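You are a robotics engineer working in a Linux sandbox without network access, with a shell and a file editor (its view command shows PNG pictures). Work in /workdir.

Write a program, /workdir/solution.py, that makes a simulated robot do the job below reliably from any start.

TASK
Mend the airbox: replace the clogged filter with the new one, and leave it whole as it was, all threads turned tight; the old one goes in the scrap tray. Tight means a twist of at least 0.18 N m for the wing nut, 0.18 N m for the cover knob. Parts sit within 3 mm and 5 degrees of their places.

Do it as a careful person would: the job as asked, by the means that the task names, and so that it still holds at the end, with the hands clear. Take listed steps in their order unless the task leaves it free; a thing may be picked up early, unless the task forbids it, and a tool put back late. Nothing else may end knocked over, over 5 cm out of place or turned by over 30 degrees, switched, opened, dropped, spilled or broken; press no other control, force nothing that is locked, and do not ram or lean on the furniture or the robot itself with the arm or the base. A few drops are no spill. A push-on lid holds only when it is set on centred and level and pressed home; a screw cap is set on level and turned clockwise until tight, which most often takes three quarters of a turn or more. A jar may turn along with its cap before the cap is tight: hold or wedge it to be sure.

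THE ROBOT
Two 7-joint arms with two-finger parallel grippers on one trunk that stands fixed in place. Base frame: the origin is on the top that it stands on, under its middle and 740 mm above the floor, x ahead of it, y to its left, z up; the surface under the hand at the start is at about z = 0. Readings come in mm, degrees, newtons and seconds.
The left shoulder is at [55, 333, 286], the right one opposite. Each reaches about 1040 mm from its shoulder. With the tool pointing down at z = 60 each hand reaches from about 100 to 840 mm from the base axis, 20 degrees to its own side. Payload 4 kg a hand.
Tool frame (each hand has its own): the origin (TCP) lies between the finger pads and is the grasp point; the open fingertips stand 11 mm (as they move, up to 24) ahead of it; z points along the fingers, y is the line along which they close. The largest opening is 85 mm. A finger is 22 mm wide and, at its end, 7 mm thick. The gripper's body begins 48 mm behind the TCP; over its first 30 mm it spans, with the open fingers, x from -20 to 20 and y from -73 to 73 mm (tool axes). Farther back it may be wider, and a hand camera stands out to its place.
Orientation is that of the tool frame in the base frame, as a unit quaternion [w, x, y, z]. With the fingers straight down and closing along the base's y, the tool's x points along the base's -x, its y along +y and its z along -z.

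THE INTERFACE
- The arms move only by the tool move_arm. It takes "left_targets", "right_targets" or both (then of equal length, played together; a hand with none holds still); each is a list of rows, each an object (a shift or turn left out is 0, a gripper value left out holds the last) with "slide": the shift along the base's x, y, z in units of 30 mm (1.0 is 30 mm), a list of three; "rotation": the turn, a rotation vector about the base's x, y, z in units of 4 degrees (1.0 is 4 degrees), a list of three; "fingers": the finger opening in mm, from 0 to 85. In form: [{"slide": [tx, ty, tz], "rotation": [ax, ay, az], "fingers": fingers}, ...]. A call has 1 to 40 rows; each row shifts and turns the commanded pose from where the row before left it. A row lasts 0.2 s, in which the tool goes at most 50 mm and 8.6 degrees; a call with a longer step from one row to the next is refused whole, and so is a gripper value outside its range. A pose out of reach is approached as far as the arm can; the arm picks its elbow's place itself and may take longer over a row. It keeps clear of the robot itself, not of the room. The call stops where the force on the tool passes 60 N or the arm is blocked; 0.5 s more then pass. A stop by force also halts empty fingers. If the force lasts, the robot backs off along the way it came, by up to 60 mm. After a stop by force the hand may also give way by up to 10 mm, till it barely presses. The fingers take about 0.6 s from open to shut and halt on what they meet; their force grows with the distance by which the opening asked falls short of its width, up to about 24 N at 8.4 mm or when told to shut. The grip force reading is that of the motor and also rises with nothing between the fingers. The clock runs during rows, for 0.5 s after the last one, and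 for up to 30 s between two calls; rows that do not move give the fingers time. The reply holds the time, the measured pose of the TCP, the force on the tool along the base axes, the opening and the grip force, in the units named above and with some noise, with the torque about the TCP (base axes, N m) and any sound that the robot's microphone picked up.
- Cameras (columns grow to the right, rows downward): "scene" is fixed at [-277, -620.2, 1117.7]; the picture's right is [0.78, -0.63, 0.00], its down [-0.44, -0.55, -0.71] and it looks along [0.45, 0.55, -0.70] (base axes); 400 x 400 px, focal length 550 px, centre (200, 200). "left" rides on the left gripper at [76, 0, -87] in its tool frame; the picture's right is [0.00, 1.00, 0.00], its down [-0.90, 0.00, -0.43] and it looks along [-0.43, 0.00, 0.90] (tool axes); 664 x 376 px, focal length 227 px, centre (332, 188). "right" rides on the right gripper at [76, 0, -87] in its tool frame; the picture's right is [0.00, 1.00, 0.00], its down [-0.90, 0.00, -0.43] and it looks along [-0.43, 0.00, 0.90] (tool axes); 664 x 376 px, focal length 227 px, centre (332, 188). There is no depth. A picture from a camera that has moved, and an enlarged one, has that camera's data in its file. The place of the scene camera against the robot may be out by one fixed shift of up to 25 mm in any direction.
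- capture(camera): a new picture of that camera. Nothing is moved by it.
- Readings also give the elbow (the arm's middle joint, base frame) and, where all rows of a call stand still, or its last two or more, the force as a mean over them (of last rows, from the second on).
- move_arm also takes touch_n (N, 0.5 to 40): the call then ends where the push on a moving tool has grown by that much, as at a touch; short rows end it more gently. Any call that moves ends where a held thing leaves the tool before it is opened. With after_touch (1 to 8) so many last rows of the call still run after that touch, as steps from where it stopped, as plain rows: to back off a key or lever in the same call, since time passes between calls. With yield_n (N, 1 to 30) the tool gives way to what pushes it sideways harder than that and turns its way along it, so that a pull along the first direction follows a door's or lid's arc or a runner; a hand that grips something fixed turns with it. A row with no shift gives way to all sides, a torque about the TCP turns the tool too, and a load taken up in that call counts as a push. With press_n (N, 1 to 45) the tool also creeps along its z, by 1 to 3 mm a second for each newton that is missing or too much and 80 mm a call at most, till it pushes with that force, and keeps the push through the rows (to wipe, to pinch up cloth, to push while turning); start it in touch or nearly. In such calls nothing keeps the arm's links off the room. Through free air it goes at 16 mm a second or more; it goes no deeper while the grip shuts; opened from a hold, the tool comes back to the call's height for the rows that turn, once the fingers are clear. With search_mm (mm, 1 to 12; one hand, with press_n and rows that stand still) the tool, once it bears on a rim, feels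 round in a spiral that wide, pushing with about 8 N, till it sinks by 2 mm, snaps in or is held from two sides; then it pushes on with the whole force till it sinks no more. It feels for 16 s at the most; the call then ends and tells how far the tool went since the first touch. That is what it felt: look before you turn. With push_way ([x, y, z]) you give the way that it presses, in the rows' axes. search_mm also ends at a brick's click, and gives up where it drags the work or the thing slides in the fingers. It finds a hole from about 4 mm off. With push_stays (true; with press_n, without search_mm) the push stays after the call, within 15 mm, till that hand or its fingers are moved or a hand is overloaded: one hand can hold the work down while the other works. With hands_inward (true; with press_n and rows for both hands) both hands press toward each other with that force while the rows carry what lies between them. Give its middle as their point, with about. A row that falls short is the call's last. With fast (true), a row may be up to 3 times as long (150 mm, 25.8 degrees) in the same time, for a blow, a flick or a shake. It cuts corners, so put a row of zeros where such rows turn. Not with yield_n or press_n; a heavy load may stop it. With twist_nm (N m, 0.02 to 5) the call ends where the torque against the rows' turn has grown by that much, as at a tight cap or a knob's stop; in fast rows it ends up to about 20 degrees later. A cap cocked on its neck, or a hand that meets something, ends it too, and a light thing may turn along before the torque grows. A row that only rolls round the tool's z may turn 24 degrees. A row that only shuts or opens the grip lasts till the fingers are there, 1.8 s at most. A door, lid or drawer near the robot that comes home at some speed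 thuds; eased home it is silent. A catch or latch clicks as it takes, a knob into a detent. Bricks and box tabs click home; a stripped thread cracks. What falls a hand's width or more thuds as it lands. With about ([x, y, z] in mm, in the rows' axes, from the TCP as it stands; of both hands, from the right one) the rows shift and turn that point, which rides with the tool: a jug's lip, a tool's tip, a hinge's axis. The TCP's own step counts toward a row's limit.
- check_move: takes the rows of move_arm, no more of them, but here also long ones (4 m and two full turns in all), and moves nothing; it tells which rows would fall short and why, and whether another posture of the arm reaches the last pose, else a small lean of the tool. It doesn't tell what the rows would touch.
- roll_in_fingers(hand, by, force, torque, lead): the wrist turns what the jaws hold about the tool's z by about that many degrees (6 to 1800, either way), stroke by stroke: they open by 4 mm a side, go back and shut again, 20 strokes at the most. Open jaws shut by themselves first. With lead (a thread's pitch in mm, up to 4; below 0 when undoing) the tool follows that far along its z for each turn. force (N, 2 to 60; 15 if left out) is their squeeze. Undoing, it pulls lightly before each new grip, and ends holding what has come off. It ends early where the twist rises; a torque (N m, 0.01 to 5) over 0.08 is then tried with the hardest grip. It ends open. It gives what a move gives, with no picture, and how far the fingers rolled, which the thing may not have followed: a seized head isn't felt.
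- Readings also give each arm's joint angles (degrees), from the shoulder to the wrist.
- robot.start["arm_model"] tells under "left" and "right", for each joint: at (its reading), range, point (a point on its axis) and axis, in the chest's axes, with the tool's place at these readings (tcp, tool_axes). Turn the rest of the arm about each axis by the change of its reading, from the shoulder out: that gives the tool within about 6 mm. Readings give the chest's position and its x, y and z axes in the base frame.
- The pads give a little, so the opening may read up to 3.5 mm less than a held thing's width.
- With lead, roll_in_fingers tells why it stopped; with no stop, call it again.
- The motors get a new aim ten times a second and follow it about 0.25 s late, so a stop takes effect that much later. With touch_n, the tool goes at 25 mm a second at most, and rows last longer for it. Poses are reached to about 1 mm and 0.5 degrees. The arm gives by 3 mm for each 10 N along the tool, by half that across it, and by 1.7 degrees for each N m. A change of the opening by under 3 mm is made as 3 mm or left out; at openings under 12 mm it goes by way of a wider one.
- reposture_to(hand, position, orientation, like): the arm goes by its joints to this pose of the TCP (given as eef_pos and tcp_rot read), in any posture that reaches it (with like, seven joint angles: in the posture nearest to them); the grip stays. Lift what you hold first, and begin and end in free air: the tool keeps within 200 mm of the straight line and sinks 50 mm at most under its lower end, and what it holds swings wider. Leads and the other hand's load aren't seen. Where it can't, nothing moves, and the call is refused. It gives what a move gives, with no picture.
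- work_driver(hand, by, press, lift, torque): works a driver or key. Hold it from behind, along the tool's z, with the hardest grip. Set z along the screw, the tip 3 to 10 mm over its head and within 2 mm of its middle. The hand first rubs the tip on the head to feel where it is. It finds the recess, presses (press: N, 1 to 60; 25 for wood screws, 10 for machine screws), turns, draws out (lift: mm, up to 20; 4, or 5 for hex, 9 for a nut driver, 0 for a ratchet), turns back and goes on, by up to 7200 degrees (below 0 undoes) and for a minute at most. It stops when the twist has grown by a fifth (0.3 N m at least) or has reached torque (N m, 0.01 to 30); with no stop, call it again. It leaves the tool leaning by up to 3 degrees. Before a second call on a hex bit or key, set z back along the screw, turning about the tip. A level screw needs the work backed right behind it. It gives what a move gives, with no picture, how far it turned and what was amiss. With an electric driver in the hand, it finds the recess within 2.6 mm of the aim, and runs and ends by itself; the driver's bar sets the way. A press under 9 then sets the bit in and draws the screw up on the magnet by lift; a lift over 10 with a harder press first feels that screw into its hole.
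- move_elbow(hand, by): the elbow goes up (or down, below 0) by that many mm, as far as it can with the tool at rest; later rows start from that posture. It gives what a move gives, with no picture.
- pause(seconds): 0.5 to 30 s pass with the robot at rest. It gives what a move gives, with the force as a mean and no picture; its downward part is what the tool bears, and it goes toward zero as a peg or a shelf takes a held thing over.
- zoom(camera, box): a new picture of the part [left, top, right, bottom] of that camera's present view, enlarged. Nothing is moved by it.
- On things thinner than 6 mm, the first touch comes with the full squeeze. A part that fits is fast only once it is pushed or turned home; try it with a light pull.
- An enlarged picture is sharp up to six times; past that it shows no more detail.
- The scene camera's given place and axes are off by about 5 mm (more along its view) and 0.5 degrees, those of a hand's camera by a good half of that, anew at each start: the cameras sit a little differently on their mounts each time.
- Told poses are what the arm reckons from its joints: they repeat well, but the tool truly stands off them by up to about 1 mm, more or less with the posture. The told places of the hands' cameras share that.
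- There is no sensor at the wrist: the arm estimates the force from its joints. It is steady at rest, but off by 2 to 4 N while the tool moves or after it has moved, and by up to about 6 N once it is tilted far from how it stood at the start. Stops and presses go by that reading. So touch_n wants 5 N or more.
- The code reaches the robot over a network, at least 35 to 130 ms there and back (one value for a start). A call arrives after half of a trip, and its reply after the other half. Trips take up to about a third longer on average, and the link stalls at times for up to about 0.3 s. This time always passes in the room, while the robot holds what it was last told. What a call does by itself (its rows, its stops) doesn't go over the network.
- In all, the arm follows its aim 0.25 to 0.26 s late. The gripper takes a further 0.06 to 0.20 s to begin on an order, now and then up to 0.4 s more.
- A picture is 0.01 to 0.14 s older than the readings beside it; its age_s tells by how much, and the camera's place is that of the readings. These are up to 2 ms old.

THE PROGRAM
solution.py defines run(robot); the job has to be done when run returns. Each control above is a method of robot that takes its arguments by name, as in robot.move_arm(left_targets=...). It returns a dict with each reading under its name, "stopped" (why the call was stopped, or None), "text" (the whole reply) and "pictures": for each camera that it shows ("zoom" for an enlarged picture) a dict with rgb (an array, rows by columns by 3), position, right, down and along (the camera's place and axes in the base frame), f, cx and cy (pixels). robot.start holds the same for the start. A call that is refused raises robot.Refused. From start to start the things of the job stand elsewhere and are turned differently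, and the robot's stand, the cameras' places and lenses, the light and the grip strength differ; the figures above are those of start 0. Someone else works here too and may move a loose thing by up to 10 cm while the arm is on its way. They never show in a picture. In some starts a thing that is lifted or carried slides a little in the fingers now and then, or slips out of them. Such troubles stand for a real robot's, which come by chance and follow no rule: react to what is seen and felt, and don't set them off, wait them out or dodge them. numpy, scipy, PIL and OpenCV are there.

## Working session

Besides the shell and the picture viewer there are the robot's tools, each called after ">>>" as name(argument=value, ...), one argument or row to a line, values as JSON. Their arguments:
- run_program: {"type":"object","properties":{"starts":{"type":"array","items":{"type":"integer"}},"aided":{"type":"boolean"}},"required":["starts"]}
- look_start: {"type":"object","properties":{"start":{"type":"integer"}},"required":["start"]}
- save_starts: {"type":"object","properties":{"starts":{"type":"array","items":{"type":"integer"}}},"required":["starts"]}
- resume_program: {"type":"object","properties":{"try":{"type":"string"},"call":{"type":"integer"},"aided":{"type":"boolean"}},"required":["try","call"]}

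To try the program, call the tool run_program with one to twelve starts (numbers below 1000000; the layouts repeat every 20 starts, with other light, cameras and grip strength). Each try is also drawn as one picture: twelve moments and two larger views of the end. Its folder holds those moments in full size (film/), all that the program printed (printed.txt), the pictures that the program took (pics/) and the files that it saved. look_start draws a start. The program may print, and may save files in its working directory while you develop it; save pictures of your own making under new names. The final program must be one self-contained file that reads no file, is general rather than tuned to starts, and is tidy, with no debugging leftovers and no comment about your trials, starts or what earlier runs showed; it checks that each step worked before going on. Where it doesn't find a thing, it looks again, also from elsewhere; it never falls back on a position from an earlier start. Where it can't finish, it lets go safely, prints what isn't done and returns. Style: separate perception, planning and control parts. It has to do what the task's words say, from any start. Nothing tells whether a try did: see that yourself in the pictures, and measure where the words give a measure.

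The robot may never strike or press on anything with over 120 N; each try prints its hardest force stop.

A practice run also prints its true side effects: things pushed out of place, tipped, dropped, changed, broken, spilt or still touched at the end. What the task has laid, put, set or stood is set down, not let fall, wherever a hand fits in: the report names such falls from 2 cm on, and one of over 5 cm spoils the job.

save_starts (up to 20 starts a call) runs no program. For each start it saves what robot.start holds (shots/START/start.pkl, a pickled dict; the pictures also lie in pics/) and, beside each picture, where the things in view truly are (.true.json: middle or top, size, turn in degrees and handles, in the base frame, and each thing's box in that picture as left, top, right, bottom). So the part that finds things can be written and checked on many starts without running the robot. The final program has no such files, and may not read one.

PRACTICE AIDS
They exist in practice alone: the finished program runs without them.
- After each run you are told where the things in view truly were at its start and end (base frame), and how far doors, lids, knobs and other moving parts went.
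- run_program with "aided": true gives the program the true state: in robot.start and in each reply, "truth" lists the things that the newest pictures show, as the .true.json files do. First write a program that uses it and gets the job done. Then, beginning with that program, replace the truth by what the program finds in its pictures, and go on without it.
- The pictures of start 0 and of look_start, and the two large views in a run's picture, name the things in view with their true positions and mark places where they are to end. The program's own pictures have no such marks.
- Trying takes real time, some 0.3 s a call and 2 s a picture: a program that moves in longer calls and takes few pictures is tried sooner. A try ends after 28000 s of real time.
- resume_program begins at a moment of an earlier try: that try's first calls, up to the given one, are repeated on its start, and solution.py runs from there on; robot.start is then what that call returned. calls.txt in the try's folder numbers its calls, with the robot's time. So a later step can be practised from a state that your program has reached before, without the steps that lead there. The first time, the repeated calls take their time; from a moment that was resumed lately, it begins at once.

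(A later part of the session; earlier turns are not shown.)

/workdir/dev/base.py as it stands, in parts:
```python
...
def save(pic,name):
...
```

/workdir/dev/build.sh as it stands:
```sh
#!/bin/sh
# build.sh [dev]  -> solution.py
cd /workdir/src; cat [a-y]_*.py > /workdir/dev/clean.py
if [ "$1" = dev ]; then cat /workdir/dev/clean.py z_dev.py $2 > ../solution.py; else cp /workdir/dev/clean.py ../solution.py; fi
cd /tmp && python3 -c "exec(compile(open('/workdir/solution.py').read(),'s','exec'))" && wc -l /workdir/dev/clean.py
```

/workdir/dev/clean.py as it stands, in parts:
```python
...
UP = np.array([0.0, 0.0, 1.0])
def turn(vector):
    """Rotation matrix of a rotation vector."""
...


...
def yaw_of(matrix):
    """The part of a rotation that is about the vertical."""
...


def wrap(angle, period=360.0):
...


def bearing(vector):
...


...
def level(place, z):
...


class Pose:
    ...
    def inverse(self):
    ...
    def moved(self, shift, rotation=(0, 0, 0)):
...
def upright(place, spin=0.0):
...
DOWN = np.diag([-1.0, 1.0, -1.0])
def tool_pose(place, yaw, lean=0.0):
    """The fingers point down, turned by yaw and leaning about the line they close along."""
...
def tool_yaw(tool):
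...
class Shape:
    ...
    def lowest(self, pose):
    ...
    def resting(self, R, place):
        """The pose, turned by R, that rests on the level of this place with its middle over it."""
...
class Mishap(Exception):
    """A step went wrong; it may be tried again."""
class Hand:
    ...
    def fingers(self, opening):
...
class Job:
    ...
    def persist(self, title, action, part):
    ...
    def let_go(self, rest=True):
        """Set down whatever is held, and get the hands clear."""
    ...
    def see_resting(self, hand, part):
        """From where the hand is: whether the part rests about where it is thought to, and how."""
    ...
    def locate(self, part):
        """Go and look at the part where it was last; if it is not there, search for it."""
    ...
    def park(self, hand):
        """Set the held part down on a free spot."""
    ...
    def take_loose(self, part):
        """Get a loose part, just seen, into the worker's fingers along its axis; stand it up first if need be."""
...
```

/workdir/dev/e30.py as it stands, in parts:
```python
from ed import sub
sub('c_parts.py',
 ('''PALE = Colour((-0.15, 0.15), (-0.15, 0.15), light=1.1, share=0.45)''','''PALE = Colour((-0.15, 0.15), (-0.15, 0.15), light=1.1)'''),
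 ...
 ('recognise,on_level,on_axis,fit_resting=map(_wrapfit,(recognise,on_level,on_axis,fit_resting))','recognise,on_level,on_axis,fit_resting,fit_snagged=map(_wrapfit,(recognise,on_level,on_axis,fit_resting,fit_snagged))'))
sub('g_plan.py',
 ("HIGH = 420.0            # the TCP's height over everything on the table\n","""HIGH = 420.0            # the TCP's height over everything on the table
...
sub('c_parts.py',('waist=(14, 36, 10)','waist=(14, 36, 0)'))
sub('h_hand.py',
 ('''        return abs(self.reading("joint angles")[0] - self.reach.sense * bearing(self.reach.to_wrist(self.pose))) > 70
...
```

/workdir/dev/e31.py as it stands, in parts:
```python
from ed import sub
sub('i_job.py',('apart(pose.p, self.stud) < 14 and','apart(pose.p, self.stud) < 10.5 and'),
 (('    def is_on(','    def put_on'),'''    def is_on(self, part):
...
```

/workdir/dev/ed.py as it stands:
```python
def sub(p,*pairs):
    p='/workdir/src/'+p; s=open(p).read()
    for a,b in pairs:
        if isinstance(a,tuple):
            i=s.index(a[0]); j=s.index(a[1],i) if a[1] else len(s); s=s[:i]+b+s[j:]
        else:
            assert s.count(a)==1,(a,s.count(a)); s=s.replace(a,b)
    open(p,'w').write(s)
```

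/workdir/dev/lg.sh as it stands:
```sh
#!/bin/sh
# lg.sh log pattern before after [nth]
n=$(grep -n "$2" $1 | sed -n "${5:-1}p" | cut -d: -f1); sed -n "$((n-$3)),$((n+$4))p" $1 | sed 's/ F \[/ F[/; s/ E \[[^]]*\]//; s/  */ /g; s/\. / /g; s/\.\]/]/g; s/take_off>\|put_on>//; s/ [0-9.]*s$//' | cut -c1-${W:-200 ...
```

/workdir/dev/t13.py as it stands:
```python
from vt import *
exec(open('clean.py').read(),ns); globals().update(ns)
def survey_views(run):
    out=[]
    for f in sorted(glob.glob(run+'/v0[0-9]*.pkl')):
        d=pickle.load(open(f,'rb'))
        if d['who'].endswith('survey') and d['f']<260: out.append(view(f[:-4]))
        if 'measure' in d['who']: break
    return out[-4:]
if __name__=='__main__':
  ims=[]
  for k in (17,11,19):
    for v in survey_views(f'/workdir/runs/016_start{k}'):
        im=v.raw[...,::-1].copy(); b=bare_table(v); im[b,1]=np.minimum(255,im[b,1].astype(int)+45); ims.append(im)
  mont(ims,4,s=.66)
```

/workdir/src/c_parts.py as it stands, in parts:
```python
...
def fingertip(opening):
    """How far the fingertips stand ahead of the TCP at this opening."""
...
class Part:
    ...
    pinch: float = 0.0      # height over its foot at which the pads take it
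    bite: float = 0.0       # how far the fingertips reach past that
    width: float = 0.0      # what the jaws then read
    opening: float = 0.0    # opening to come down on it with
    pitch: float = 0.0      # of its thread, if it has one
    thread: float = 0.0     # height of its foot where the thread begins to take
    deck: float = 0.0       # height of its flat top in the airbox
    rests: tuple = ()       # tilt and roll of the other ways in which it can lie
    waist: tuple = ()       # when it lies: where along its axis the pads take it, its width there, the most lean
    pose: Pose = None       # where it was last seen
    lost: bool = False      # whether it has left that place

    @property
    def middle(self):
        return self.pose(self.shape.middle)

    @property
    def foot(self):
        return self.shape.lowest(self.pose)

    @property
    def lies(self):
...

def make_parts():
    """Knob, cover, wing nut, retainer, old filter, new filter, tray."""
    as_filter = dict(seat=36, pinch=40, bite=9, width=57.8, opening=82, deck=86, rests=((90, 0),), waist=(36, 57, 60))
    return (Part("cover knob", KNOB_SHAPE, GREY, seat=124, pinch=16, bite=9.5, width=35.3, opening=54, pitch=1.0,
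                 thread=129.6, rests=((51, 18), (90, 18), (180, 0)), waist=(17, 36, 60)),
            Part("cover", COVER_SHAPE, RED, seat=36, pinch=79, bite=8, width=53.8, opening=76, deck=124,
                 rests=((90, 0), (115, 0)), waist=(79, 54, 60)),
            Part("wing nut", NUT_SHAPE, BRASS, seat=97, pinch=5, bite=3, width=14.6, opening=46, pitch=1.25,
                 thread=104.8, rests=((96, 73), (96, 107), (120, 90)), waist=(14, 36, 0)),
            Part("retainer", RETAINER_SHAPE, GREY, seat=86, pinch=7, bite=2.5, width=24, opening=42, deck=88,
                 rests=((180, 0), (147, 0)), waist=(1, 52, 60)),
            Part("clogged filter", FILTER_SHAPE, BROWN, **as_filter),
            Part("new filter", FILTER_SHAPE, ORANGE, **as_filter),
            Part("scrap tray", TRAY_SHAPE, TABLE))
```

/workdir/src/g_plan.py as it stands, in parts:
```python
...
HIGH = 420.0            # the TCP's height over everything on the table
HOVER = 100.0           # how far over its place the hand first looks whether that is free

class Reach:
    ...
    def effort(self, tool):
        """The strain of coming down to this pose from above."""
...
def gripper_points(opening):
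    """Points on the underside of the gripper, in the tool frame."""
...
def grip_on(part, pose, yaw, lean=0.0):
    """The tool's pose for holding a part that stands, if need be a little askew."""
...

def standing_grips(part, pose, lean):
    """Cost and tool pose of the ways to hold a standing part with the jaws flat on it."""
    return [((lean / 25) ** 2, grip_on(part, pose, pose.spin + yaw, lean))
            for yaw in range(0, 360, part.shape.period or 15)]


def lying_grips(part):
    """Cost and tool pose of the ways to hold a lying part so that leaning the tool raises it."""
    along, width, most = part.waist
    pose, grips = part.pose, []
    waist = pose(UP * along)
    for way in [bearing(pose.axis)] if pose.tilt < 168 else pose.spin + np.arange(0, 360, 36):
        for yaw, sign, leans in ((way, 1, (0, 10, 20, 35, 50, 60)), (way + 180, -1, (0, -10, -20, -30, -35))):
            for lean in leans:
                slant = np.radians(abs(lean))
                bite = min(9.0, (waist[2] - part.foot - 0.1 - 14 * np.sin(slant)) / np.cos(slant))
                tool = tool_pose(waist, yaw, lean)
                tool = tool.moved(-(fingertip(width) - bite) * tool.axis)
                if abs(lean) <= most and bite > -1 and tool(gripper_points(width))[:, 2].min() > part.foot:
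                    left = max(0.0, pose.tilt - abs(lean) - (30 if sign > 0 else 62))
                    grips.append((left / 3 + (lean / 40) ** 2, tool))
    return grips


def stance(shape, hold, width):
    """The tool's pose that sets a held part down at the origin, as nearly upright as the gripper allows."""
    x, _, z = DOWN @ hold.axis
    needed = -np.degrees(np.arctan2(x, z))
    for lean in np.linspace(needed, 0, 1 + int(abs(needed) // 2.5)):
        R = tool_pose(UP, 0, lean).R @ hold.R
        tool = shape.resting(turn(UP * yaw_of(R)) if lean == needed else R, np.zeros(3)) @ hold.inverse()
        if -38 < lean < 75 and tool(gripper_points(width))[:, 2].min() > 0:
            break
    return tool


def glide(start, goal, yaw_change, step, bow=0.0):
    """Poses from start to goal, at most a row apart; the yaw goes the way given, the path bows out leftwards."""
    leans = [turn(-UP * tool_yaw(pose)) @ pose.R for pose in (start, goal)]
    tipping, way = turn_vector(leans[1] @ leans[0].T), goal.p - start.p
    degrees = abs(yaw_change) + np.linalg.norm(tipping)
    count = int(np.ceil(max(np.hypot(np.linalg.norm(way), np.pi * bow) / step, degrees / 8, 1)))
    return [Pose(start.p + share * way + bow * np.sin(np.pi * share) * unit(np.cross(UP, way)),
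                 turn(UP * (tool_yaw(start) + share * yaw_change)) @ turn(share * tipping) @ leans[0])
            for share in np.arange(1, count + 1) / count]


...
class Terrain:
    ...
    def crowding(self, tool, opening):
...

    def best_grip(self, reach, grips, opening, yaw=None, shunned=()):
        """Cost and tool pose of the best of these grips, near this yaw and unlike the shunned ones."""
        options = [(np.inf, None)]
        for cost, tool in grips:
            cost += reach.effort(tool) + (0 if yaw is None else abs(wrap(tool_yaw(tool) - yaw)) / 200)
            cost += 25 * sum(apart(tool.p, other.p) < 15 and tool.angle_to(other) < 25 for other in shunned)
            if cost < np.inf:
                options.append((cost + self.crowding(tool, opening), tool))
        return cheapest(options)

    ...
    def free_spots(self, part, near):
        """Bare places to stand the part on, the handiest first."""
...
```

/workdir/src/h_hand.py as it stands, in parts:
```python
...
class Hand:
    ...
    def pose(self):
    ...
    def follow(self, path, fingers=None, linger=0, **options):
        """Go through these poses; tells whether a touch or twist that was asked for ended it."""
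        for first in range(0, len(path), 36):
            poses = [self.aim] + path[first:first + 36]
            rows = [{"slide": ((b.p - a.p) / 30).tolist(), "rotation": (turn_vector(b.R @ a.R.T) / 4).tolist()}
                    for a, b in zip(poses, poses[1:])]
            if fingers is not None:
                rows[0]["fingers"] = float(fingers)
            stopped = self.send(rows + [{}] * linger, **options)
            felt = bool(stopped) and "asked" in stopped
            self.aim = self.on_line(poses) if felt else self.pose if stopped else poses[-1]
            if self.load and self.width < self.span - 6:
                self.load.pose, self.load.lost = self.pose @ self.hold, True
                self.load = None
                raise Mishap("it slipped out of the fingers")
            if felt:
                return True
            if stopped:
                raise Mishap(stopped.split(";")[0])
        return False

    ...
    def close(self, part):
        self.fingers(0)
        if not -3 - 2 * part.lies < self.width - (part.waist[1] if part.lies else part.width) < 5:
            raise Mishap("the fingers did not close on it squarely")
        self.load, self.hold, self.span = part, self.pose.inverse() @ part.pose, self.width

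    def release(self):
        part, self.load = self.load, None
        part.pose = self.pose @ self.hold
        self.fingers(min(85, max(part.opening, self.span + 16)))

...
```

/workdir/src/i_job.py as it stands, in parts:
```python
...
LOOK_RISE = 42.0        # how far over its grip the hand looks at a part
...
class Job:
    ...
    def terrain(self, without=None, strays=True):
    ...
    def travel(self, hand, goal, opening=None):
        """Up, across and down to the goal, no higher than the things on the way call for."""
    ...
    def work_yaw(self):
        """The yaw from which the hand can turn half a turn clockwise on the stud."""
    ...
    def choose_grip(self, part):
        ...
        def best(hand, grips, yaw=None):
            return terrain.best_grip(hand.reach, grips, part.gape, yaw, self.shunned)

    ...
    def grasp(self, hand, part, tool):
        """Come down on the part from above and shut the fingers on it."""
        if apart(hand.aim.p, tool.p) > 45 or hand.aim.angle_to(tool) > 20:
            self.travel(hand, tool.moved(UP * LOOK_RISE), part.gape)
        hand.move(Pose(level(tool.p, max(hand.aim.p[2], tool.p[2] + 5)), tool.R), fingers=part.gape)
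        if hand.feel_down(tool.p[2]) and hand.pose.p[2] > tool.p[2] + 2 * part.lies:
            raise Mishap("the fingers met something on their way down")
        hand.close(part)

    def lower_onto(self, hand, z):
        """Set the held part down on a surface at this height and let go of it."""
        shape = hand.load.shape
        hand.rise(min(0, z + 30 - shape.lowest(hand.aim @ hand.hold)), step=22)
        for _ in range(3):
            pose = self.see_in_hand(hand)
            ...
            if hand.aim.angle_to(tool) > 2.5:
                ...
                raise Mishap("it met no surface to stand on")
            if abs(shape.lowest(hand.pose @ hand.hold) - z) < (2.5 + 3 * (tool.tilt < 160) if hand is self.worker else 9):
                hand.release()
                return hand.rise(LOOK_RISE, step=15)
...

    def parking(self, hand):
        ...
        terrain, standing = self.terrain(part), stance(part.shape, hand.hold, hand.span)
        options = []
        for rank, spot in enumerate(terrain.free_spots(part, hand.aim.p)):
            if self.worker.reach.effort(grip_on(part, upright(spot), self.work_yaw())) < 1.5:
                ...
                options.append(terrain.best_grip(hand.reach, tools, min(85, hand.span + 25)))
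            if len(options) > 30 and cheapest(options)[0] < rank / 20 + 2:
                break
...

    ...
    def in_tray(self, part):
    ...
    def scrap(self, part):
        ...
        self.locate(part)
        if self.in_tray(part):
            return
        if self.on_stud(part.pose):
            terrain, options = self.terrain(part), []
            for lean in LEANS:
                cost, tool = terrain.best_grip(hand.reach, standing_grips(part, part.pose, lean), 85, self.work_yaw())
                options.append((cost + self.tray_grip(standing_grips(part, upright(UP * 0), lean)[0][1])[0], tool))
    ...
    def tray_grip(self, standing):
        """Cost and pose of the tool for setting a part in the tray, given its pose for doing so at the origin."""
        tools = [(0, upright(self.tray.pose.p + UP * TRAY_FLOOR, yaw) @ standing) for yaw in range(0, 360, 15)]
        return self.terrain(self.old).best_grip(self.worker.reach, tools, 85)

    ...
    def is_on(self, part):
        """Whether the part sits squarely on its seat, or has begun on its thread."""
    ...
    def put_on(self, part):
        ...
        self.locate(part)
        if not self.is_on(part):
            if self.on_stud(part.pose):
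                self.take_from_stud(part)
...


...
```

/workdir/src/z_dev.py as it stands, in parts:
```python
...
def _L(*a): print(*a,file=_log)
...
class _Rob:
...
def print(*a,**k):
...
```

```bash
cd /workdir/runs; W=175 ../dev/lg.sh 020_start30/log.txt "could not be got" 48 0 | grep -v "let_go\|NOTICE\|on_level" | sed 's/ Mz [-0-9.]*//; s/take_loose>//' | tail -40
```

```text
#512 t830 r grasp>feel_down>rise 11 [439.1 -89.4 22.9] yaw 95 w 56.4 F[-1.5 0.6 0.3] J [ 43 42 16 106 -20 34 -99] 
#513 t831 r grasp>_close>close>fingers 3 [438.6 -89.3 23.7] yaw 95 w 36.9 F[-2.1 0.5 0.2] J [ 43 42 16 106 -20 34 -99] 
#514 t832 r rise 3 [438.3 -89.4 35.3] yaw 95 w 36.9 F[ 0.9 0.6 -1.1] J [ 44 41 17 106 -20 36 -99] 
 v103 recognise see_in_hand wing nut met [0.54, 0.55, 0.54] [ 438.77 -101.4 21.79] tilt 117.9 spin -174 col 1.00 T [439.0, -93.0, 18.0] [6.0, 29.0] -176.0 118
#516 t834 r park>travel>rise 3 [438.8 -89 93 ] yaw 95 w 36.9 F[-1 -0.4 -0.9] J [ 46 35 20 104 -17 44 -102] 
#517 t836 r park>travel>move 5 [ 421.7 -117.8 92.5] yaw 95 w 36.9 F[ 1.6 0.3 -3.1] J [-15 40 -26 119 -45 32 -50] 
#518 t837 r park>travel>move 1 [ 421.7 -117.9 85.2] yaw 95 w 36.9 F[ 1 0.5 -1 ] J [-15 41 -26 119 -45 32 -49] 
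#520 t838 r park>lower_onto>rise 2 [ 421.4 -118.1 55.7] yaw 95 w 36.9 F[ 0.7 0.8 -2.1] J [-16 46 -27 119 -47 27 -45] 
 v105 recognise park>lower_onto>see_in_hand wing nut met [0.61, 0.6, 0.61] [ 421 -119.68 37.21] tilt 79.6 spin -174 col 0.66 T [421.0, -111.0, 39.0] [30.0, 49.0] -1
#522 t841 r park>lower_onto>feel_down>rise 11 [ 421.2 -117.6 25.5] yaw 95 w 36.9 F[ 1.6 0.2 -1.6] J [-17 51 -28 119 -48 22 -41] stopped in row 10 (right hand
#523 t842 r park>lower_onto>feel_down>rise 1 [ 421.7 -117.9 25.4] yaw 95 w 36.9 F[ 1.4 -0.8 3.4] J [-17 52 -28 119 -48 22 -41] 
#524 t842 r park>lower_onto>feel_down>rise 1 [ 421.7 -117.9 25.4] yaw 95 w 36.9 F[ 1.3 -0.1 -1 ] J [-17 52 -28 119 -48 22 -41] 
#525 t844 r park>lower_onto>release>fingers 3 [ 421.7 -117.8 25.4] yaw 95 w 52.8 F[ 1.5 -0.2 -1.3] J [-17 52 -28 119 -48 22 -41] 
#526 t845 r park>lower_onto>rise 3 [ 421.9 -118.5 67.6] yaw 95 w 52.8 F[ 0.8 -0.2 -5.3] J [-15 44 -26 119 -46 29 -46] 
#527 t846 r locate>inspect>travel>rise 1 [ 421.2 -118.2 74.8] yaw 95 w 52.8 F[ 0.4 -0.1 -4.5] J [-15 43 -26 119 -46 30 -47] 
#528 t850 r locate>inspect>travel>move 17 [ 419.8 -110.7 126 ] yaw -174 w 45.6 F[-1.2 0.7 0.2] J [ 20 30 -16 106 11 47 -35] 
#530 t851 r locate>inspect>travel>move 2 [ 420 -111.2 68 ] yaw -174 w 45.6 F[-0.3 1.8 0 ] J [ 21 36 -14 109 13 37 -37] 
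 v107 fit_resting locate>inspect>see_resting wing nut met 0.51 [ 420.01 -105.36 6.39] tilt 118.2 spin -175 col 0.99 T [421.0, -106.0, 6.0] [-6.0, 18.0] -176.0 118
#532 t855 r grasp>travel>rise 1 [ 419.6 -111.5 92.2] yaw -174 w 45.6 F[-0.3 -0.1 0.4] J [ 20 33 -16 108 13 41 -37] 
#533 t858 r grasp>travel>move 12 [ 418.8 -101.4 91.9] yaw 94 w 55.7 F[-1.2 -0.1 0.3] J [ 40 32 11 108 -9 40 -109] 
#534 t859 r grasp>travel>move 1 [ 418.6 -101.7 65 ] yaw 94 w 55.7 F[-1.5 -1.2 0.5] J [ 39 35 10 109 -10 36 -108] 
#535 t860 r grasp>move 1 [ 418.7 -101.4 65.5] yaw 94 w 55.7 F[-1.6 -1.3 0.6] J [ 39 35 10 109 -10 36 -108] 
#536 t863 r grasp>feel_down>rise 11 [ 419.6 -101.6 23.8] yaw 94 w 55.7 F[-1.6 1.7 0.2] J [ 37 40 7 110 -10 30 -108] 
#537 t864 r grasp>_close>close>fingers 3 [ 419.3 -101.7 23.8] yaw 94 w 36.9 F[-2 1.6 0.4] J [ 37 40 7 110 -10 30 -108] 
#538 t866 r rise 3 [ 419.4 -101.7 35.6] yaw 94 w 36.9 F[-1.7 0 -1.9] J [ 37 39 8 110 -10 32 -109] 
 v108 recognise see_in_hand wing nut met [0.57, 0.57, 0.55] [ 420.08 -114.46 22.46] tilt 117.4 spin -175 col 1.00 T [420.0, -106.0, 18.0] [7.0, 30.0] -176.0 118
#540 t867 r park>travel>rise 1 [ 419.2 -101.7 36.6] yaw 94 w 36.9 F[-0.6 -0.2 -2 ] J [ 37 39 8 110 -10 32 -109] 
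#541 t869 r park>travel>move 5 [ 420.6 -137.7 86.4] yaw 95 w 36.9 F[-0.1 1 -4.2] J [-24 44 -35 119 -33 28 -59] 
#543 t870 r park>lower_onto>rise 2 [ 420.7 -137.7 55.9] yaw 94 w 36.9 F[ 2 0.9 -0.9] J [-24 49 -35 120 -33 23 -56] 
 v110 recognise park>lower_onto>see_in_hand wing nut met [0.6, 0.6, 0.61] [ 420.18 -139.19 37.2 ] tilt 79.5 spin -174 col 0.68 T [420.0, -131.0, 39.0] [30.0, 49.0] 
#545 t873 r park>lower_onto>feel_down>rise 11 [ 420.5 -137.3 25.7] yaw 94 w 36.9 F[ 1 0.5 -2.1] J [-24 54 -35 120 -33 19 -53] stopped in row 10 (right hand)
#546 t874 r park>lower_onto>feel_down>rise 1 [ 420.4 -137 24.8] yaw 94 w 36.9 F[0.3 0.1 1.4] J [-24 54 -35 120 -33 19 -53] 
#547 t874 r park>lower_onto>feel_down>rise 1 [ 420.4 -137.2 24.8] yaw 94 w 36.9 F[ 0.8 0.6 -1.9] J [-24 54 -35 120 -33 19 -53] 
#548 t876 r park>lower_onto>release>fingers 3 [ 420.3 -137.1 24.8] yaw 94 w 52.8 F[ 0.8 0.5 -2 ] J [-24 54 -35 120 -33 19 -53] 
#549 t877 r park>lower_onto>rise 3 [ 420.8 -137.9 67.3] yaw 94 w 52.8 F[ 0.5 0.1 -6 ] J [-24 46 -35 120 -34 25 -56] 
#550 t881 r locate>inspect>travel>move 17 [ 418.8 -130.4 126.3] yaw -174 w 45.6 F[-1.2 -0.5 -2 ] J [ 10 30 -27 108 18 47 -40] 
#552 t883 r locate>inspect>travel>move 2 [ 418.2 -130.7 67.4] yaw -174 w 45.6 F[0.6 0.5 1.1] J [ 13 36 -23 111 22 38 -44] 
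 v112 fit_resting locate>inspect>see_resting wing nut met 0.51 [ 419.59 -125.42 6.86] tilt 118.3 spin -175 col 0.98 T [420.0, -126.0, 6.0] [-6.0, 18.0] -176.0 118
PRINT put on the wing nut: it could not be got hold of from above
```

```bash
cd /workdir/runs; W=175 ../dev/lg.sh 020_start27/log.txt "hand met something" 18 0 | grep -v "let_go\|on_level" | sed 's/ Mz [-0-9.]*//; s/take_loose>//' | tail -40
```

```text
PRINT take off the wing nut: it slipped out of the fingers
#260 t406 r locate>sightings>travel>move 6 [310.6 96.7 260.2] yaw -50 w 85.2 F[ 1.5 -0.1 0.7] J [ 18 42 -68 82 31 75 47] 
 v047 fit_resting locate>sightings>scan wing nut met 0.5 [235.79 17.87 12.65] tilt 97.8 spin -165 col 0.95 T [234.0, 20.0, 12.0] [-1.0, 25.0] -1.0 97
#263 t415 r locate>inspect>travel>move 16 [235 18.3 132.1] yaw -166 w 46.4 F[ 1.3 -0.5 2.4] J [ 42 27 -29 112 18 45 -67] 
 v048 NOTICE locate>inspect>look_for_strays 0 
#265 t416 r locate>inspect>travel>move 1 [235 18.3 112.2] yaw -165 w 46.4 F[1.3 0.6 2 ] J [ 42 30 -29 113 22 42 -70] 
#266 t419 r locate>inspect>travel>feel_down>rise 10 [235.5 18.4 74.5] yaw -165 w 46.4 F[-0.1 0.1 1.5] J [ 45 34 -26 115 25 36 -72] 
 v049 fit_resting locate>inspect>see_resting wing nut met 0.61 [233.83 18.68 11.76] tilt 97.0 spin -162 col 0.86 T [234.0, 20.0, 12.0] [-1.0, 25.0] -1.0 97
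#268 t424 r grasp>travel>rise 1 [234.9 18 111.5] yaw -165 w 46.4 F[ 0.8 -0.7 0 ] J [ 43 30 -29 113 21 42 -69] 
#269 t426 r grasp>travel>move 10 [233.3 23.3 111.1] yaw -89 w 56.4 F[1.5 0.2 1.1] J [ 30 37 -49 112 37 49 -9] 
#270 t429 r grasp>travel>feel_down>rise 11 [233.7 23.7 71.1] yaw -89 w 56.4 F[ 0 -2.3 3.1] J [ 33 41 -45 114 42 43 -12] stopped in row 11 (right hand): the
#271 t430 r grasp>travel>feel_down>rise 1 [233.8 23.8 71 ] yaw -89 w 56.8 F[ 0.1 -3.2 6.7] J [ 33 41 -45 114 42 43 -12] 
#272 t431 r grasp>travel>feel_down>rise 1 [233.8 23.8 71 ] yaw -89 w 56.4 F[-0.1 -2.6 5.2] J [ 33 41 -45 114 42 43 -12] 
PRINT take off the wing nut: the hand met something on its way down
```

```bash
cd /workdir/runs; awk '/put on the wing nut: it slipped/{f=1} f' 020_start30/log.txt | grep "lower_onto>see_in_hand\|fit_resting.*see_resting\|PRINT\|close>" | grep -v on_level | sed 's/ F \[.*J/ J/; s/ E \[[^]]*\]//; s/  */ /g; s/put_on>//; s/take_loose>//; s/locate>inspect>//; s/ met \[[^]]*\]//; s/ col.*//;s/recognise//; s/fit_resting//' | cut -c1-120 | head -42
```

```text
PRINT put on the wing nut: it slipped out of the fingers
 v083  see_resting wing nut met 0.52 [263.67 223.21 6.86] tilt 118.1 spin 172
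#422 t646 r grasp>_close>close>fingers 3 [264.4 226.6 23. ] yaw -98 w 36.9 J [ 57. 58. -26. 72. 27. 56. -5.] 
PRINT put on the wing nut: it slipped out of the fingers
 v087  see_resting wing nut met 0.52 [263.64 224.23 6.86] tilt 118.0 spin 171
#442 t692 r grasp>_close>close>fingers 3 [264.4 227.3 23.2] yaw 82 w 36.9 J [ 84. 57. 28. 73. -29. 56. -148.] 
 v090  park>lower_onto>see_in_hand wing nut [283.51 201.24 37.06] tilt 79.5 spin -158
 v092  see_resting wing nut met 0.52 [278.24 215.48 6.46] tilt 118.3 spin -155
#464 t725 r grasp>_close>close>fingers 3 [276.7 218.6 24.2] yaw 114 w 36.9 J [ 75. 55. 13. 74. -14. 52. -124.] 
 v095  park>lower_onto>see_in_hand wing nut [279.55 200.84 37.5 ] tilt 79.6 spin 174
 v097  see_resting wing nut met 0.53 [279.99 214.58 6.9 ] tilt 118.0 spin 173
#486 t774 r grasp>_close>close>fingers 3 [280.3 218.9 23.1] yaw -96 w 36.9 J [ 77. 56. 17. 74. -18. 53. 28.] 
 v100  park>lower_onto>see_in_hand wing nut [ 438.79 -117.33 34.72] tilt 48.3 spin 173
 v102  see_resting wing nut met 0.53 [438.87 -93.32 6.14] tilt 118.3 spin -174
#513 t831 r grasp>_close>close>fingers 3 [438.6 -89.3 23.7] yaw 95 w 36.9 J [ 43. 42. 16. 106. -20. 34. -99.] 
 v105  park>lower_onto>see_in_hand wing nut [ 421. -119.68 37.21] tilt 79.6 spin -174
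 v107  see_resting wing nut met 0.51 [ 420.01 -105.36 6.39] tilt 118.2 spin -175
#537 t864 r grasp>_close>close>fingers 3 [ 419.3 -101.7 23.8] yaw 94 w 36.9 J [ 37. 40. 7. 110. -10. 30. -108.] 
 v110  park>lower_onto>see_in_hand wing nut [ 420.18 -139.19 37.2 ] tilt 79.5 spin -174
 v112  see_resting wing nut met 0.51 [ 419.59 -125.42 6.86] tilt 118.3 spin -175
PRINT put on the wing nut: it could not be got hold of from above
 v114  see_resting wing nut met 0.51 [ 418.5 -125.79 6.91] tilt 118.0 spin -177
#567 t916 r grasp>_close>close>fingers 3 [ 418.6 -122.6 23.9] yaw 94 w 36.9 J [ 31. 39. 2. 113. -4. 28. -112.] 
 v117  park>lower_onto>see_in_hand wing nut [ 420.59 -118.59 37.73] tilt 79.9 spin -175
 v119  see_resting wing nut met 0.5 [ 420.54 -104.5 6.36] tilt 118.3 spin -174
#590 t947 r grasp>_close>close>fingers 3 [ 420.9 -100.7 24. ] yaw 96 w 36.9 J [ 27. 41. -7. 110. 9. 30. -124.] 
 v122  park>lower_onto>see_in_hand wing nut [ 441.09 -120.54 37.47] tilt 79.1 spin -174
 v124  see_resting wing nut met 0.51 [ 439.99 -105.38 7.16] tilt 118.2 spin -176
#613 t981 r grasp>_close>close>fingers 3 [ 439.4 -101.8 24.1] yaw 93 w 36.9 J [ 18. 43. -19. 107. 23. 34. -138.] 
 v127  park>lower_onto>see_in_hand wing nut [ 440.23 -119.24 37.36] tilt 79.3 spin -175
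 v129  see_resting wing nut met 0.49 [ 439.45 -105.81 7.49] tilt 118.2 spin -175
#636 t1015 r grasp>_close>close>fingers 3 [ 438.8 -101.3 23.7] yaw 94 w 36.9 J [ 14. 45. -25. 107. 31. 35. -144.] 
 v132  park>lower_onto>see_in_hand wing nut [ 439.7 -118.59 38.17] tilt 79.3 spin -175
 v134  see_resting wing nut met 0.5 [ 439.25 -104.62 7.27] tilt 118.2 spin -175
#659 t1048 r grasp>_close>close>fingers 3 [ 438.7 -100.2 23.8] yaw 94 w 36.9 J [ 9. 47. -34. 106. 40. 39. -153.] 
 v137  park>lower_onto>see_in_hand wing nut [ 440.04 -118.86 37.34] tilt 80.6 spin -172
 v139  see_resting wing nut met 0.51 [ 439.15 -105.99 6.44] tilt 118.1 spin -173
PRINT put on the wing nut: it could not be got hold of from above
 v141  see_resting wing nut met 0.5 [ 438.45 -106.14 6.48] tilt 118.5 spin -175
#692 t1111 r grasp>_close>close>fingers 3 [ 437.2 -100.9 23.5] yaw 96 w 36.9 J [ 37. 41. 8. 108. -10. 32. -106.] 
 v144  park>lower_onto>see_in_hand wing nut [ 420.27 -118.34 37.81] tilt 81.3 spin -174
 v146  see_resting wing nut met 0.5 [ 418.66 -105.3 6.75] tilt 118.1 spin -175
```

```bash
cd /workdir/dev; cat > e32.py <<'E'
from ed import sub
sub('c_parts.py',
 ("    waist: tuple = ()       # when it lies: where along its axis the pads take it, its width there, the most lean\n",
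  "    waist: tuple = ()       # when it lies: where along its axis the pads take it, and its width there\n"),
 ("    lost: bool = False      # whether it has left that place\n","    lost: bool = False      # whether it has left that place\n    fell: bool = False      # whether it came to its place by a fall\n"),
 (('''    @property
    def gape(self):''','def make_parts'),'''    def girth(self, tool):
        """The jaws' width on it, as it is now, with the tool at this pose."""
        if not self.lies:
            return self.width
        return self.shape.height if abs(tool.R[:, 1] @ self.pose.axis) > 0.5 else self.waist[1]

    def gape(self, tool):
        """The opening to come down on it with."""
        return min(85, self.girth(tool) + 16) if self.lies else self.opening


'''),
 ('waist=(36, 57, 60)','waist=(36, 57)'),('waist=(17, 36, 60)','waist=(17, 36)'),('waist=(79, 54, 60)','waist=(79, 54)'),
 ('waist=(14, 36, 0)','waist=(14, 36)'),('waist=(1, 52, 60)','waist=(1, 52)'))
sub('g_plan.py',
 (('def standing_grips','def glide'),'''def standing_grips(part, pose, lean):
    """Cost, tool pose and opening of the ways to hold a standing part with the jaws flat on it."""
    return [((lean / 25) ** 2, grip_on(part, pose, pose.spin + yaw, lean), part.opening)
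            for yaw in range(0, 360, part.shape.period or 15)]


def pinch_at(point, height, width, yaw, lean, aside=0.0):
    """The tool's pose for pinching a point this high over the floor, that far aside of the pads' middle.

    None if the fingers cannot get down to it.
    """
    slant, tool = np.radians(abs(lean)), tool_pose(point, yaw, lean)
    bite = min(9.0, (height - 0.2 - (11 - aside) * np.sin(slant)) / np.cos(slant))
    uphill = tool.R[:, 0] * np.sign(tool.R[2, 0])
    tool = tool.moved(aside * uphill - (fingertip(width) - bite) * tool.axis)
    return tool if bite > 0.8 and tool(gripper_points(width))[:, 2].min() > point[2] - height else None


def lying_grips(part):
    """Cost, tool pose and opening of the ways to hold a lying part, best so that leaning the tool raises it."""
    (along, width), pose, grips = part.waist, part.pose, []
    winged = part.shape.period == 180
    waist = pose(UP * along) - UP * winged * abs(pose.R[2, 0]) * width / 2
    for way in [bearing(pose.axis)] if pose.tilt < 168 else pose.spin + np.arange(0, 360, 36):
        for lean, aside in itertools.product((0, 10, 20, 28, 35, 50, 60), (0, 7)):
            for yaw, sign, room in ((way, 1, LEAST_LEAN), (way + 180, -1, MOST_LEAN)):
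                left = max(0.0, pose.tilt - lean - abs(room) + 8)
                tool = pinch_at(waist, waist[2] - part.foot, width, yaw, sign * lean, aside)
                grips.append((min(left, 60) / 2 + (lean / 40) ** 2 + aside / 3, tool))
    if 80 < pose.tilt < 125 and part.shape.height < 70:
        for side, lean in itertools.product((-90, 90), (0, 20, -20)):
            height = part.middle[2] - part.foot
            tool = pinch_at(part.middle, height, part.shape.height, bearing(pose.axis) + side, lean)
            grips.append((40 + abs(lean) / 10, tool))
    return [(cost, tool, part.gape(tool)) for cost, tool in grips if tool]


def stance(shape, hold, width):
    """The tool's pose that sets a held part down at the origin, as nearly upright as the gripper allows."""
    x, y, z = DOWN @ hold.axis
    needed = -np.degrees(np.arctan2(x, z)) * (abs(y) < 0.5)
    for lean in np.linspace(needed, 0, 1 + int(abs(needed) // 2.5)):
        R = tool_pose(UP, 0, lean).R @ hold.R
        R = turn(UP * yaw_of(R)) if lean == needed and abs(y) < 0.5 else R
        tool = shape.resting(R, np.zeros(3)) @ hold.inverse()
        gap = max(0.0, -tool([[-11, 0, fingertip(width)], [11, 0, fingertip(width)]])[:, 2].min())
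        if LEAST_LEAN <= lean <= MOST_LEAN and gap < 9 and tool(gripper_points(width))[:, 2].min() > -gap - 0.5:
            break
    return tool.moved(UP * gap)


'''),
 ("HOVER = 100.0 ","LEAST_LEAN, MOST_LEAN = -36, 72       # of the tool at the table; more lean raises the camera\nHOVER = 100.0 "),
 ('def best_grip(self, reach, grips, opening, yaw=None, shunned=()):','def best_grip(self, reach, grips, yaw=None, shunned=()):'),
 ('        for cost, tool in grips:\n','        for cost, tool, opening in grips:\n'))
sub('h_hand.py',
 ('self.load.pose, self.load.lost = self.pose @ self.hold, True','self.load.pose, self.load.lost, self.load.fell = self.pose @ self.hold, True, True'),
 ('self.width - (part.waist[1] if part.lies else part.width) < 5','self.width - part.girth(self.pose) < 5'),
 ('        part.pose = self.pose @ self.hold\n','        part.pose, part.fell = self.pose @ self.hold, False\n'))
sub('i_job.py',
 ('terrain.best_grip(hand.reach, grips, part.gape, yaw, self.shunned)','terrain.best_grip(hand.reach, grips, yaw, self.shunned)'),
 ('self.travel(hand, tool.moved(UP * LOOK_RISE), part.gape)','self.travel(hand, tool.moved(UP * LOOK_RISE), part.gape(tool))'),
 ('tool.R), fingers=part.gape)','tool.R), fingers=part.gape(tool))'),
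 ('''            if abs(shape.lowest(hand.pose @ hand.hold) - z) < (2.5 + 3 * (tool.tilt < 160) if hand is self.worker else 9):
''','''            leeway = 12 if tool.tilt < 140 else 5.5 if tool.tilt < 160 else 2.5
            if abs(shape.lowest(hand.pose @ hand.hold) - z) < max(leeway, 9 * (hand is not self.worker)):
'''),
 (('''        options = []
        for rank, spot''','''            if len(options) > 30'''),'''        options, opening = [], min(85, hand.span + 25)
        wanted = 180 * ((standing @ hand.hold).tilt > 35)       # if it will still lie, offer its other end
        for rank, spot in enumerate(terrain.free_spots(part, hand.aim.p)):
            if self.worker.reach.effort(grip_on(part, upright(spot), self.work_yaw())) < 1.5:
                options.append(terrain.best_grip(hand.reach, [
                    (abs(wrap(turned - wanted)) / 60 + rank / 20, upright(spot, yaw + turned) @ standing, opening)
                    for turned in range(-180, 180, 30)]))
'''),
 ('        if self.in_tray(part):\n            return\n','        if self.in_tray(part) and not part.fell:\n            return\n'),
 ('standing_grips(part, part.pose, lean), 85, self.work_yaw())','standing_grips(part, part.pose, lean), self.work_yaw())'),
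 ('''yaw) @ standing) for yaw in range(0, 360, 15)]
        return self.terrain(self.old).best_grip(self.worker.reach, tools, 85)''','''yaw) @ standing, 85) for yaw in range(0, 360, 15)]
        return self.terrain(self.old).best_grip(self.worker.reach, tools)'''),
 ('''        if not self.is_on(part):
            if self.on_stud''','''        if part.fell or not self.is_on(part):
            if self.on_stud'''),
)
E
python3 e32.py && ./build.sh; grep -n "gape" ../src/*.py; cat > t23.py <<'E'
from t13 import *
P={p.name:p for p in make_parts()}
for n,p in list(P.items())[:5]:
  for tilt,roll in p.rests:
    p.pose=p.shape.resting(turn([0,tilt,0])@turn(UP*roll),np.array([300,0,0.]))
    g=sorted(lying_grips(p),key=lambda g:g[0]); out=[]
    for c,t,o in g[:4]+g[-1:]:
        hold=t.inverse()@p.pose; s=stance(p.shape,hold,p.girth(t)); r=s@hold
        out.append('c%.0f y%.0f l%.0f o%.0f->l%.0f t%.0f gap%.0f'%(c,tool_yaw(t),180-t.tilt,o,180-s.tilt,r.tilt,p.shape.lowest(r)))
    print(n,tilt,roll,len(g),' | '.join(out))
E
python3 t23.py
```

```text
1767 /workdir/dev/clean.py
../src/c_parts.py:94:    def gape(self, tool):
../src/g_plan.py:112:    return [(cost, tool, part.gape(tool)) for cost, tool in grips if tool]
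../src/i_job.py:356:            self.travel(hand, tool.moved(UP * LOOK_RISE), part.gape(tool))
../src/i_job.py:357:        hand.move(Pose(level(tool.p, max(hand.aim.p[2], tool.p[2] + 5)), tool.R), fingers=part.gape(tool))
cover knob 51 18 24 c0 y-180 l0 o52->l51 t0 gap-0 | c0 y-180 l10 o52->l41 t0 gap-0 | c0 y-180 l20 o52->l31 t0 gap-0 | c0 y0 l28 o52->l23 t0 gap-0 | c14 y0 l0 o52->l36 t15 gap0
cover knob 90 18 30 c0 y-180 l28 o52->l62 t0 gap-0 | c1 y-180 l35 o52->l55 t0 gap-0 | c3 y-180 l28 o52->l62 t0 gap3 | c3 y-180 l35 o52->l55 t0 gap3 | c42 y90 l20 o39->l0 t90 gap0
cover knob 180 0 180 c30 y0 l0 o52->l35 t145 gap0 | c30 y-180 l0 o52->l70 t110 gap0 | c30 y36 l0 o52->l35 t145 gap0 | c30 y-144 l0 o52->l70 t110 gap-0 | c35 y-36 l60 o52->l35 t85 gap-0
cover 90 0 27 c0 y-180 l28 o70->l62 t0 gap-0 | c1 y-180 l35 o70->l55 t0 gap-0 | c2 y-180 l50 o70->l40 t0 gap-0 | c3 y-180 l28 o70->l62 t0 gap-0 | c32 y0 l0 o70->l36 t54 gap0
cover 115 0 26 c2 y-180 l50 o70->l65 t0 gap-0 | c4 y-180 l50 o70->l65 t0 gap-0 | c9 y-180 l35 o70->l70 t10 gap0 | c11 y-180 l35 o70->l70 t10 gap-0 | c33 y0 l20 o70->l35 t60 gap0
wing nut 96 73 12 c13 y-180 l10 o52->l68 t18 gap2 | c16 y-180 l0 o52->l68 t28 gap0 | c18 y-180 l0 o52->l68 t28 gap0 | c30 y0 l0 o52->l35 t61 gap0 | c42 y90 l20 o35->l0 t96 gap0
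wing nut 96 107 12 c13 y-180 l10 o52->l68 t18 gap2 | c16 y-180 l0 o52->l68 t28 gap0 | c18 y-180 l0 o52->l68 t28 gap0 | c30 y0 l0 o52->l35 t61 gap-0 | c42 y90 l20 o35->l0 t96 gap0
wing nut 120 90 21 c14 y-180 l35 o52->l67 t18 gap1 | c17 y-180 l28 o52->l69 t23 gap2 | c21 y-180 l20 o52->l69 t31 gap2 | c23 y-180 l10 o52->l69 t41 gap-0 | c42 y90 l20 o35->l0 t118 gap0
retainer 180 0 230 c30 y0 l0 o68->l35 t145 gap-0 | c30 y-180 l0 o68->l70 t110 gap0 | c30 y36 l0 o68->l35 t145 gap0 | c30 y-144 l0 o68->l70 t110 gap-0 | c35 y-36 l60 o68->l35 t85 gap0
retainer 147 0 24 c25 y-180 l35 o68->l69 t43 gap-0 | c27 y-180 l35 o68->l69 t43 gap1 | c28 y-180 l28 o68->l71 t48 gap-0 | c30 y0 l0 o68->l35 t112 gap-0 | c34 y0 l60 o68->l36 t51 gap-0
clogged filter 90 0 32 c0 y-180 l28 o73->l62 t0 gap-0 | c1 y-180 l35 o73->l55 t0 gap-0 | c2 y-180 l50 o73->l40 t0 gap-0 | c3 y-180 l28 o73->l62 t0 gap-0 | c42 y90 l20 o66->l0 t90 gap0
```

```bash
cd /workdir/dev; python3 - <<'E'
from ed import sub
sub('g_plan.py',('min(left, 60) / 2 +','left / 3 +'))
E
cat > ../src/zz_drops.txt <<'E'

# ---- practice only: tumble parts onto the table again and again, to exercise the recovery
import random
def run(robot):
    job=Job(_Rob(robot)); h=job.worker
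    for s in job.steps[:6]:
        assert job.persist(*s)
    rng=random.Random(int(h.mount.p[0]*1e6))
    def fetch(part):
        job.locate(part); job.take_loose(part)
    for n,part in enumerate([job.nut,job.knob,job.retainer,job.nut,job.new,job.knob,job.cover,job.nut]):
        if not job.persist('fetch %s'%part.name,fetch,part): print('FAILED before',n); break
        ter=job.terrain(part); spots=ter.free_spots(part,job.stud)[:25]
        for _ in range(50):
            spot=rng.choice(spots); lean=rng.choice([0,-30,30,45,60])
            tool=tool_pose(level(spot,rng.uniform(110,170)),rng.uniform(-180,180),lean)
            if h.reach.effort(tool)<1.5 and ter.crowding(tool,85)<4: break
        try:
            job.travel(h,tool); part.pose=h.pose@h.hold; part.lost=True; h.load=None; h.fingers(85)
        except Mishap as m: print('setup',m)
        job.let_go(rest=False); t0=h.readings['time_s']; _L('DROP',part.name,tool.p,lean)
        def recover(part):
            job.locate(part); _L('FOUND',part.name,part.middle,'tilt %.0f'%part.pose.tilt); _S.setdefault('tl',[]).append(round(part.pose.tilt)); job.take_loose(part); job.park(h)
            if not job.see_resting(h,part): raise Mishap('not standing')
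        _S['tl']=[]; ok=job.persist('  '+part.name,recover,part)
        print(n,part.name,'OK' if ok else 'FAILED',_S['tl'],'%.0fs'%(h.readings['time_s']-t0))
        if not ok: break
    job.let_go(); np.save('heights.npy',job.table.heights)
E
./build.sh dev zz_drops.txt
```

```text
1767 /workdir/dev/clean.py
```

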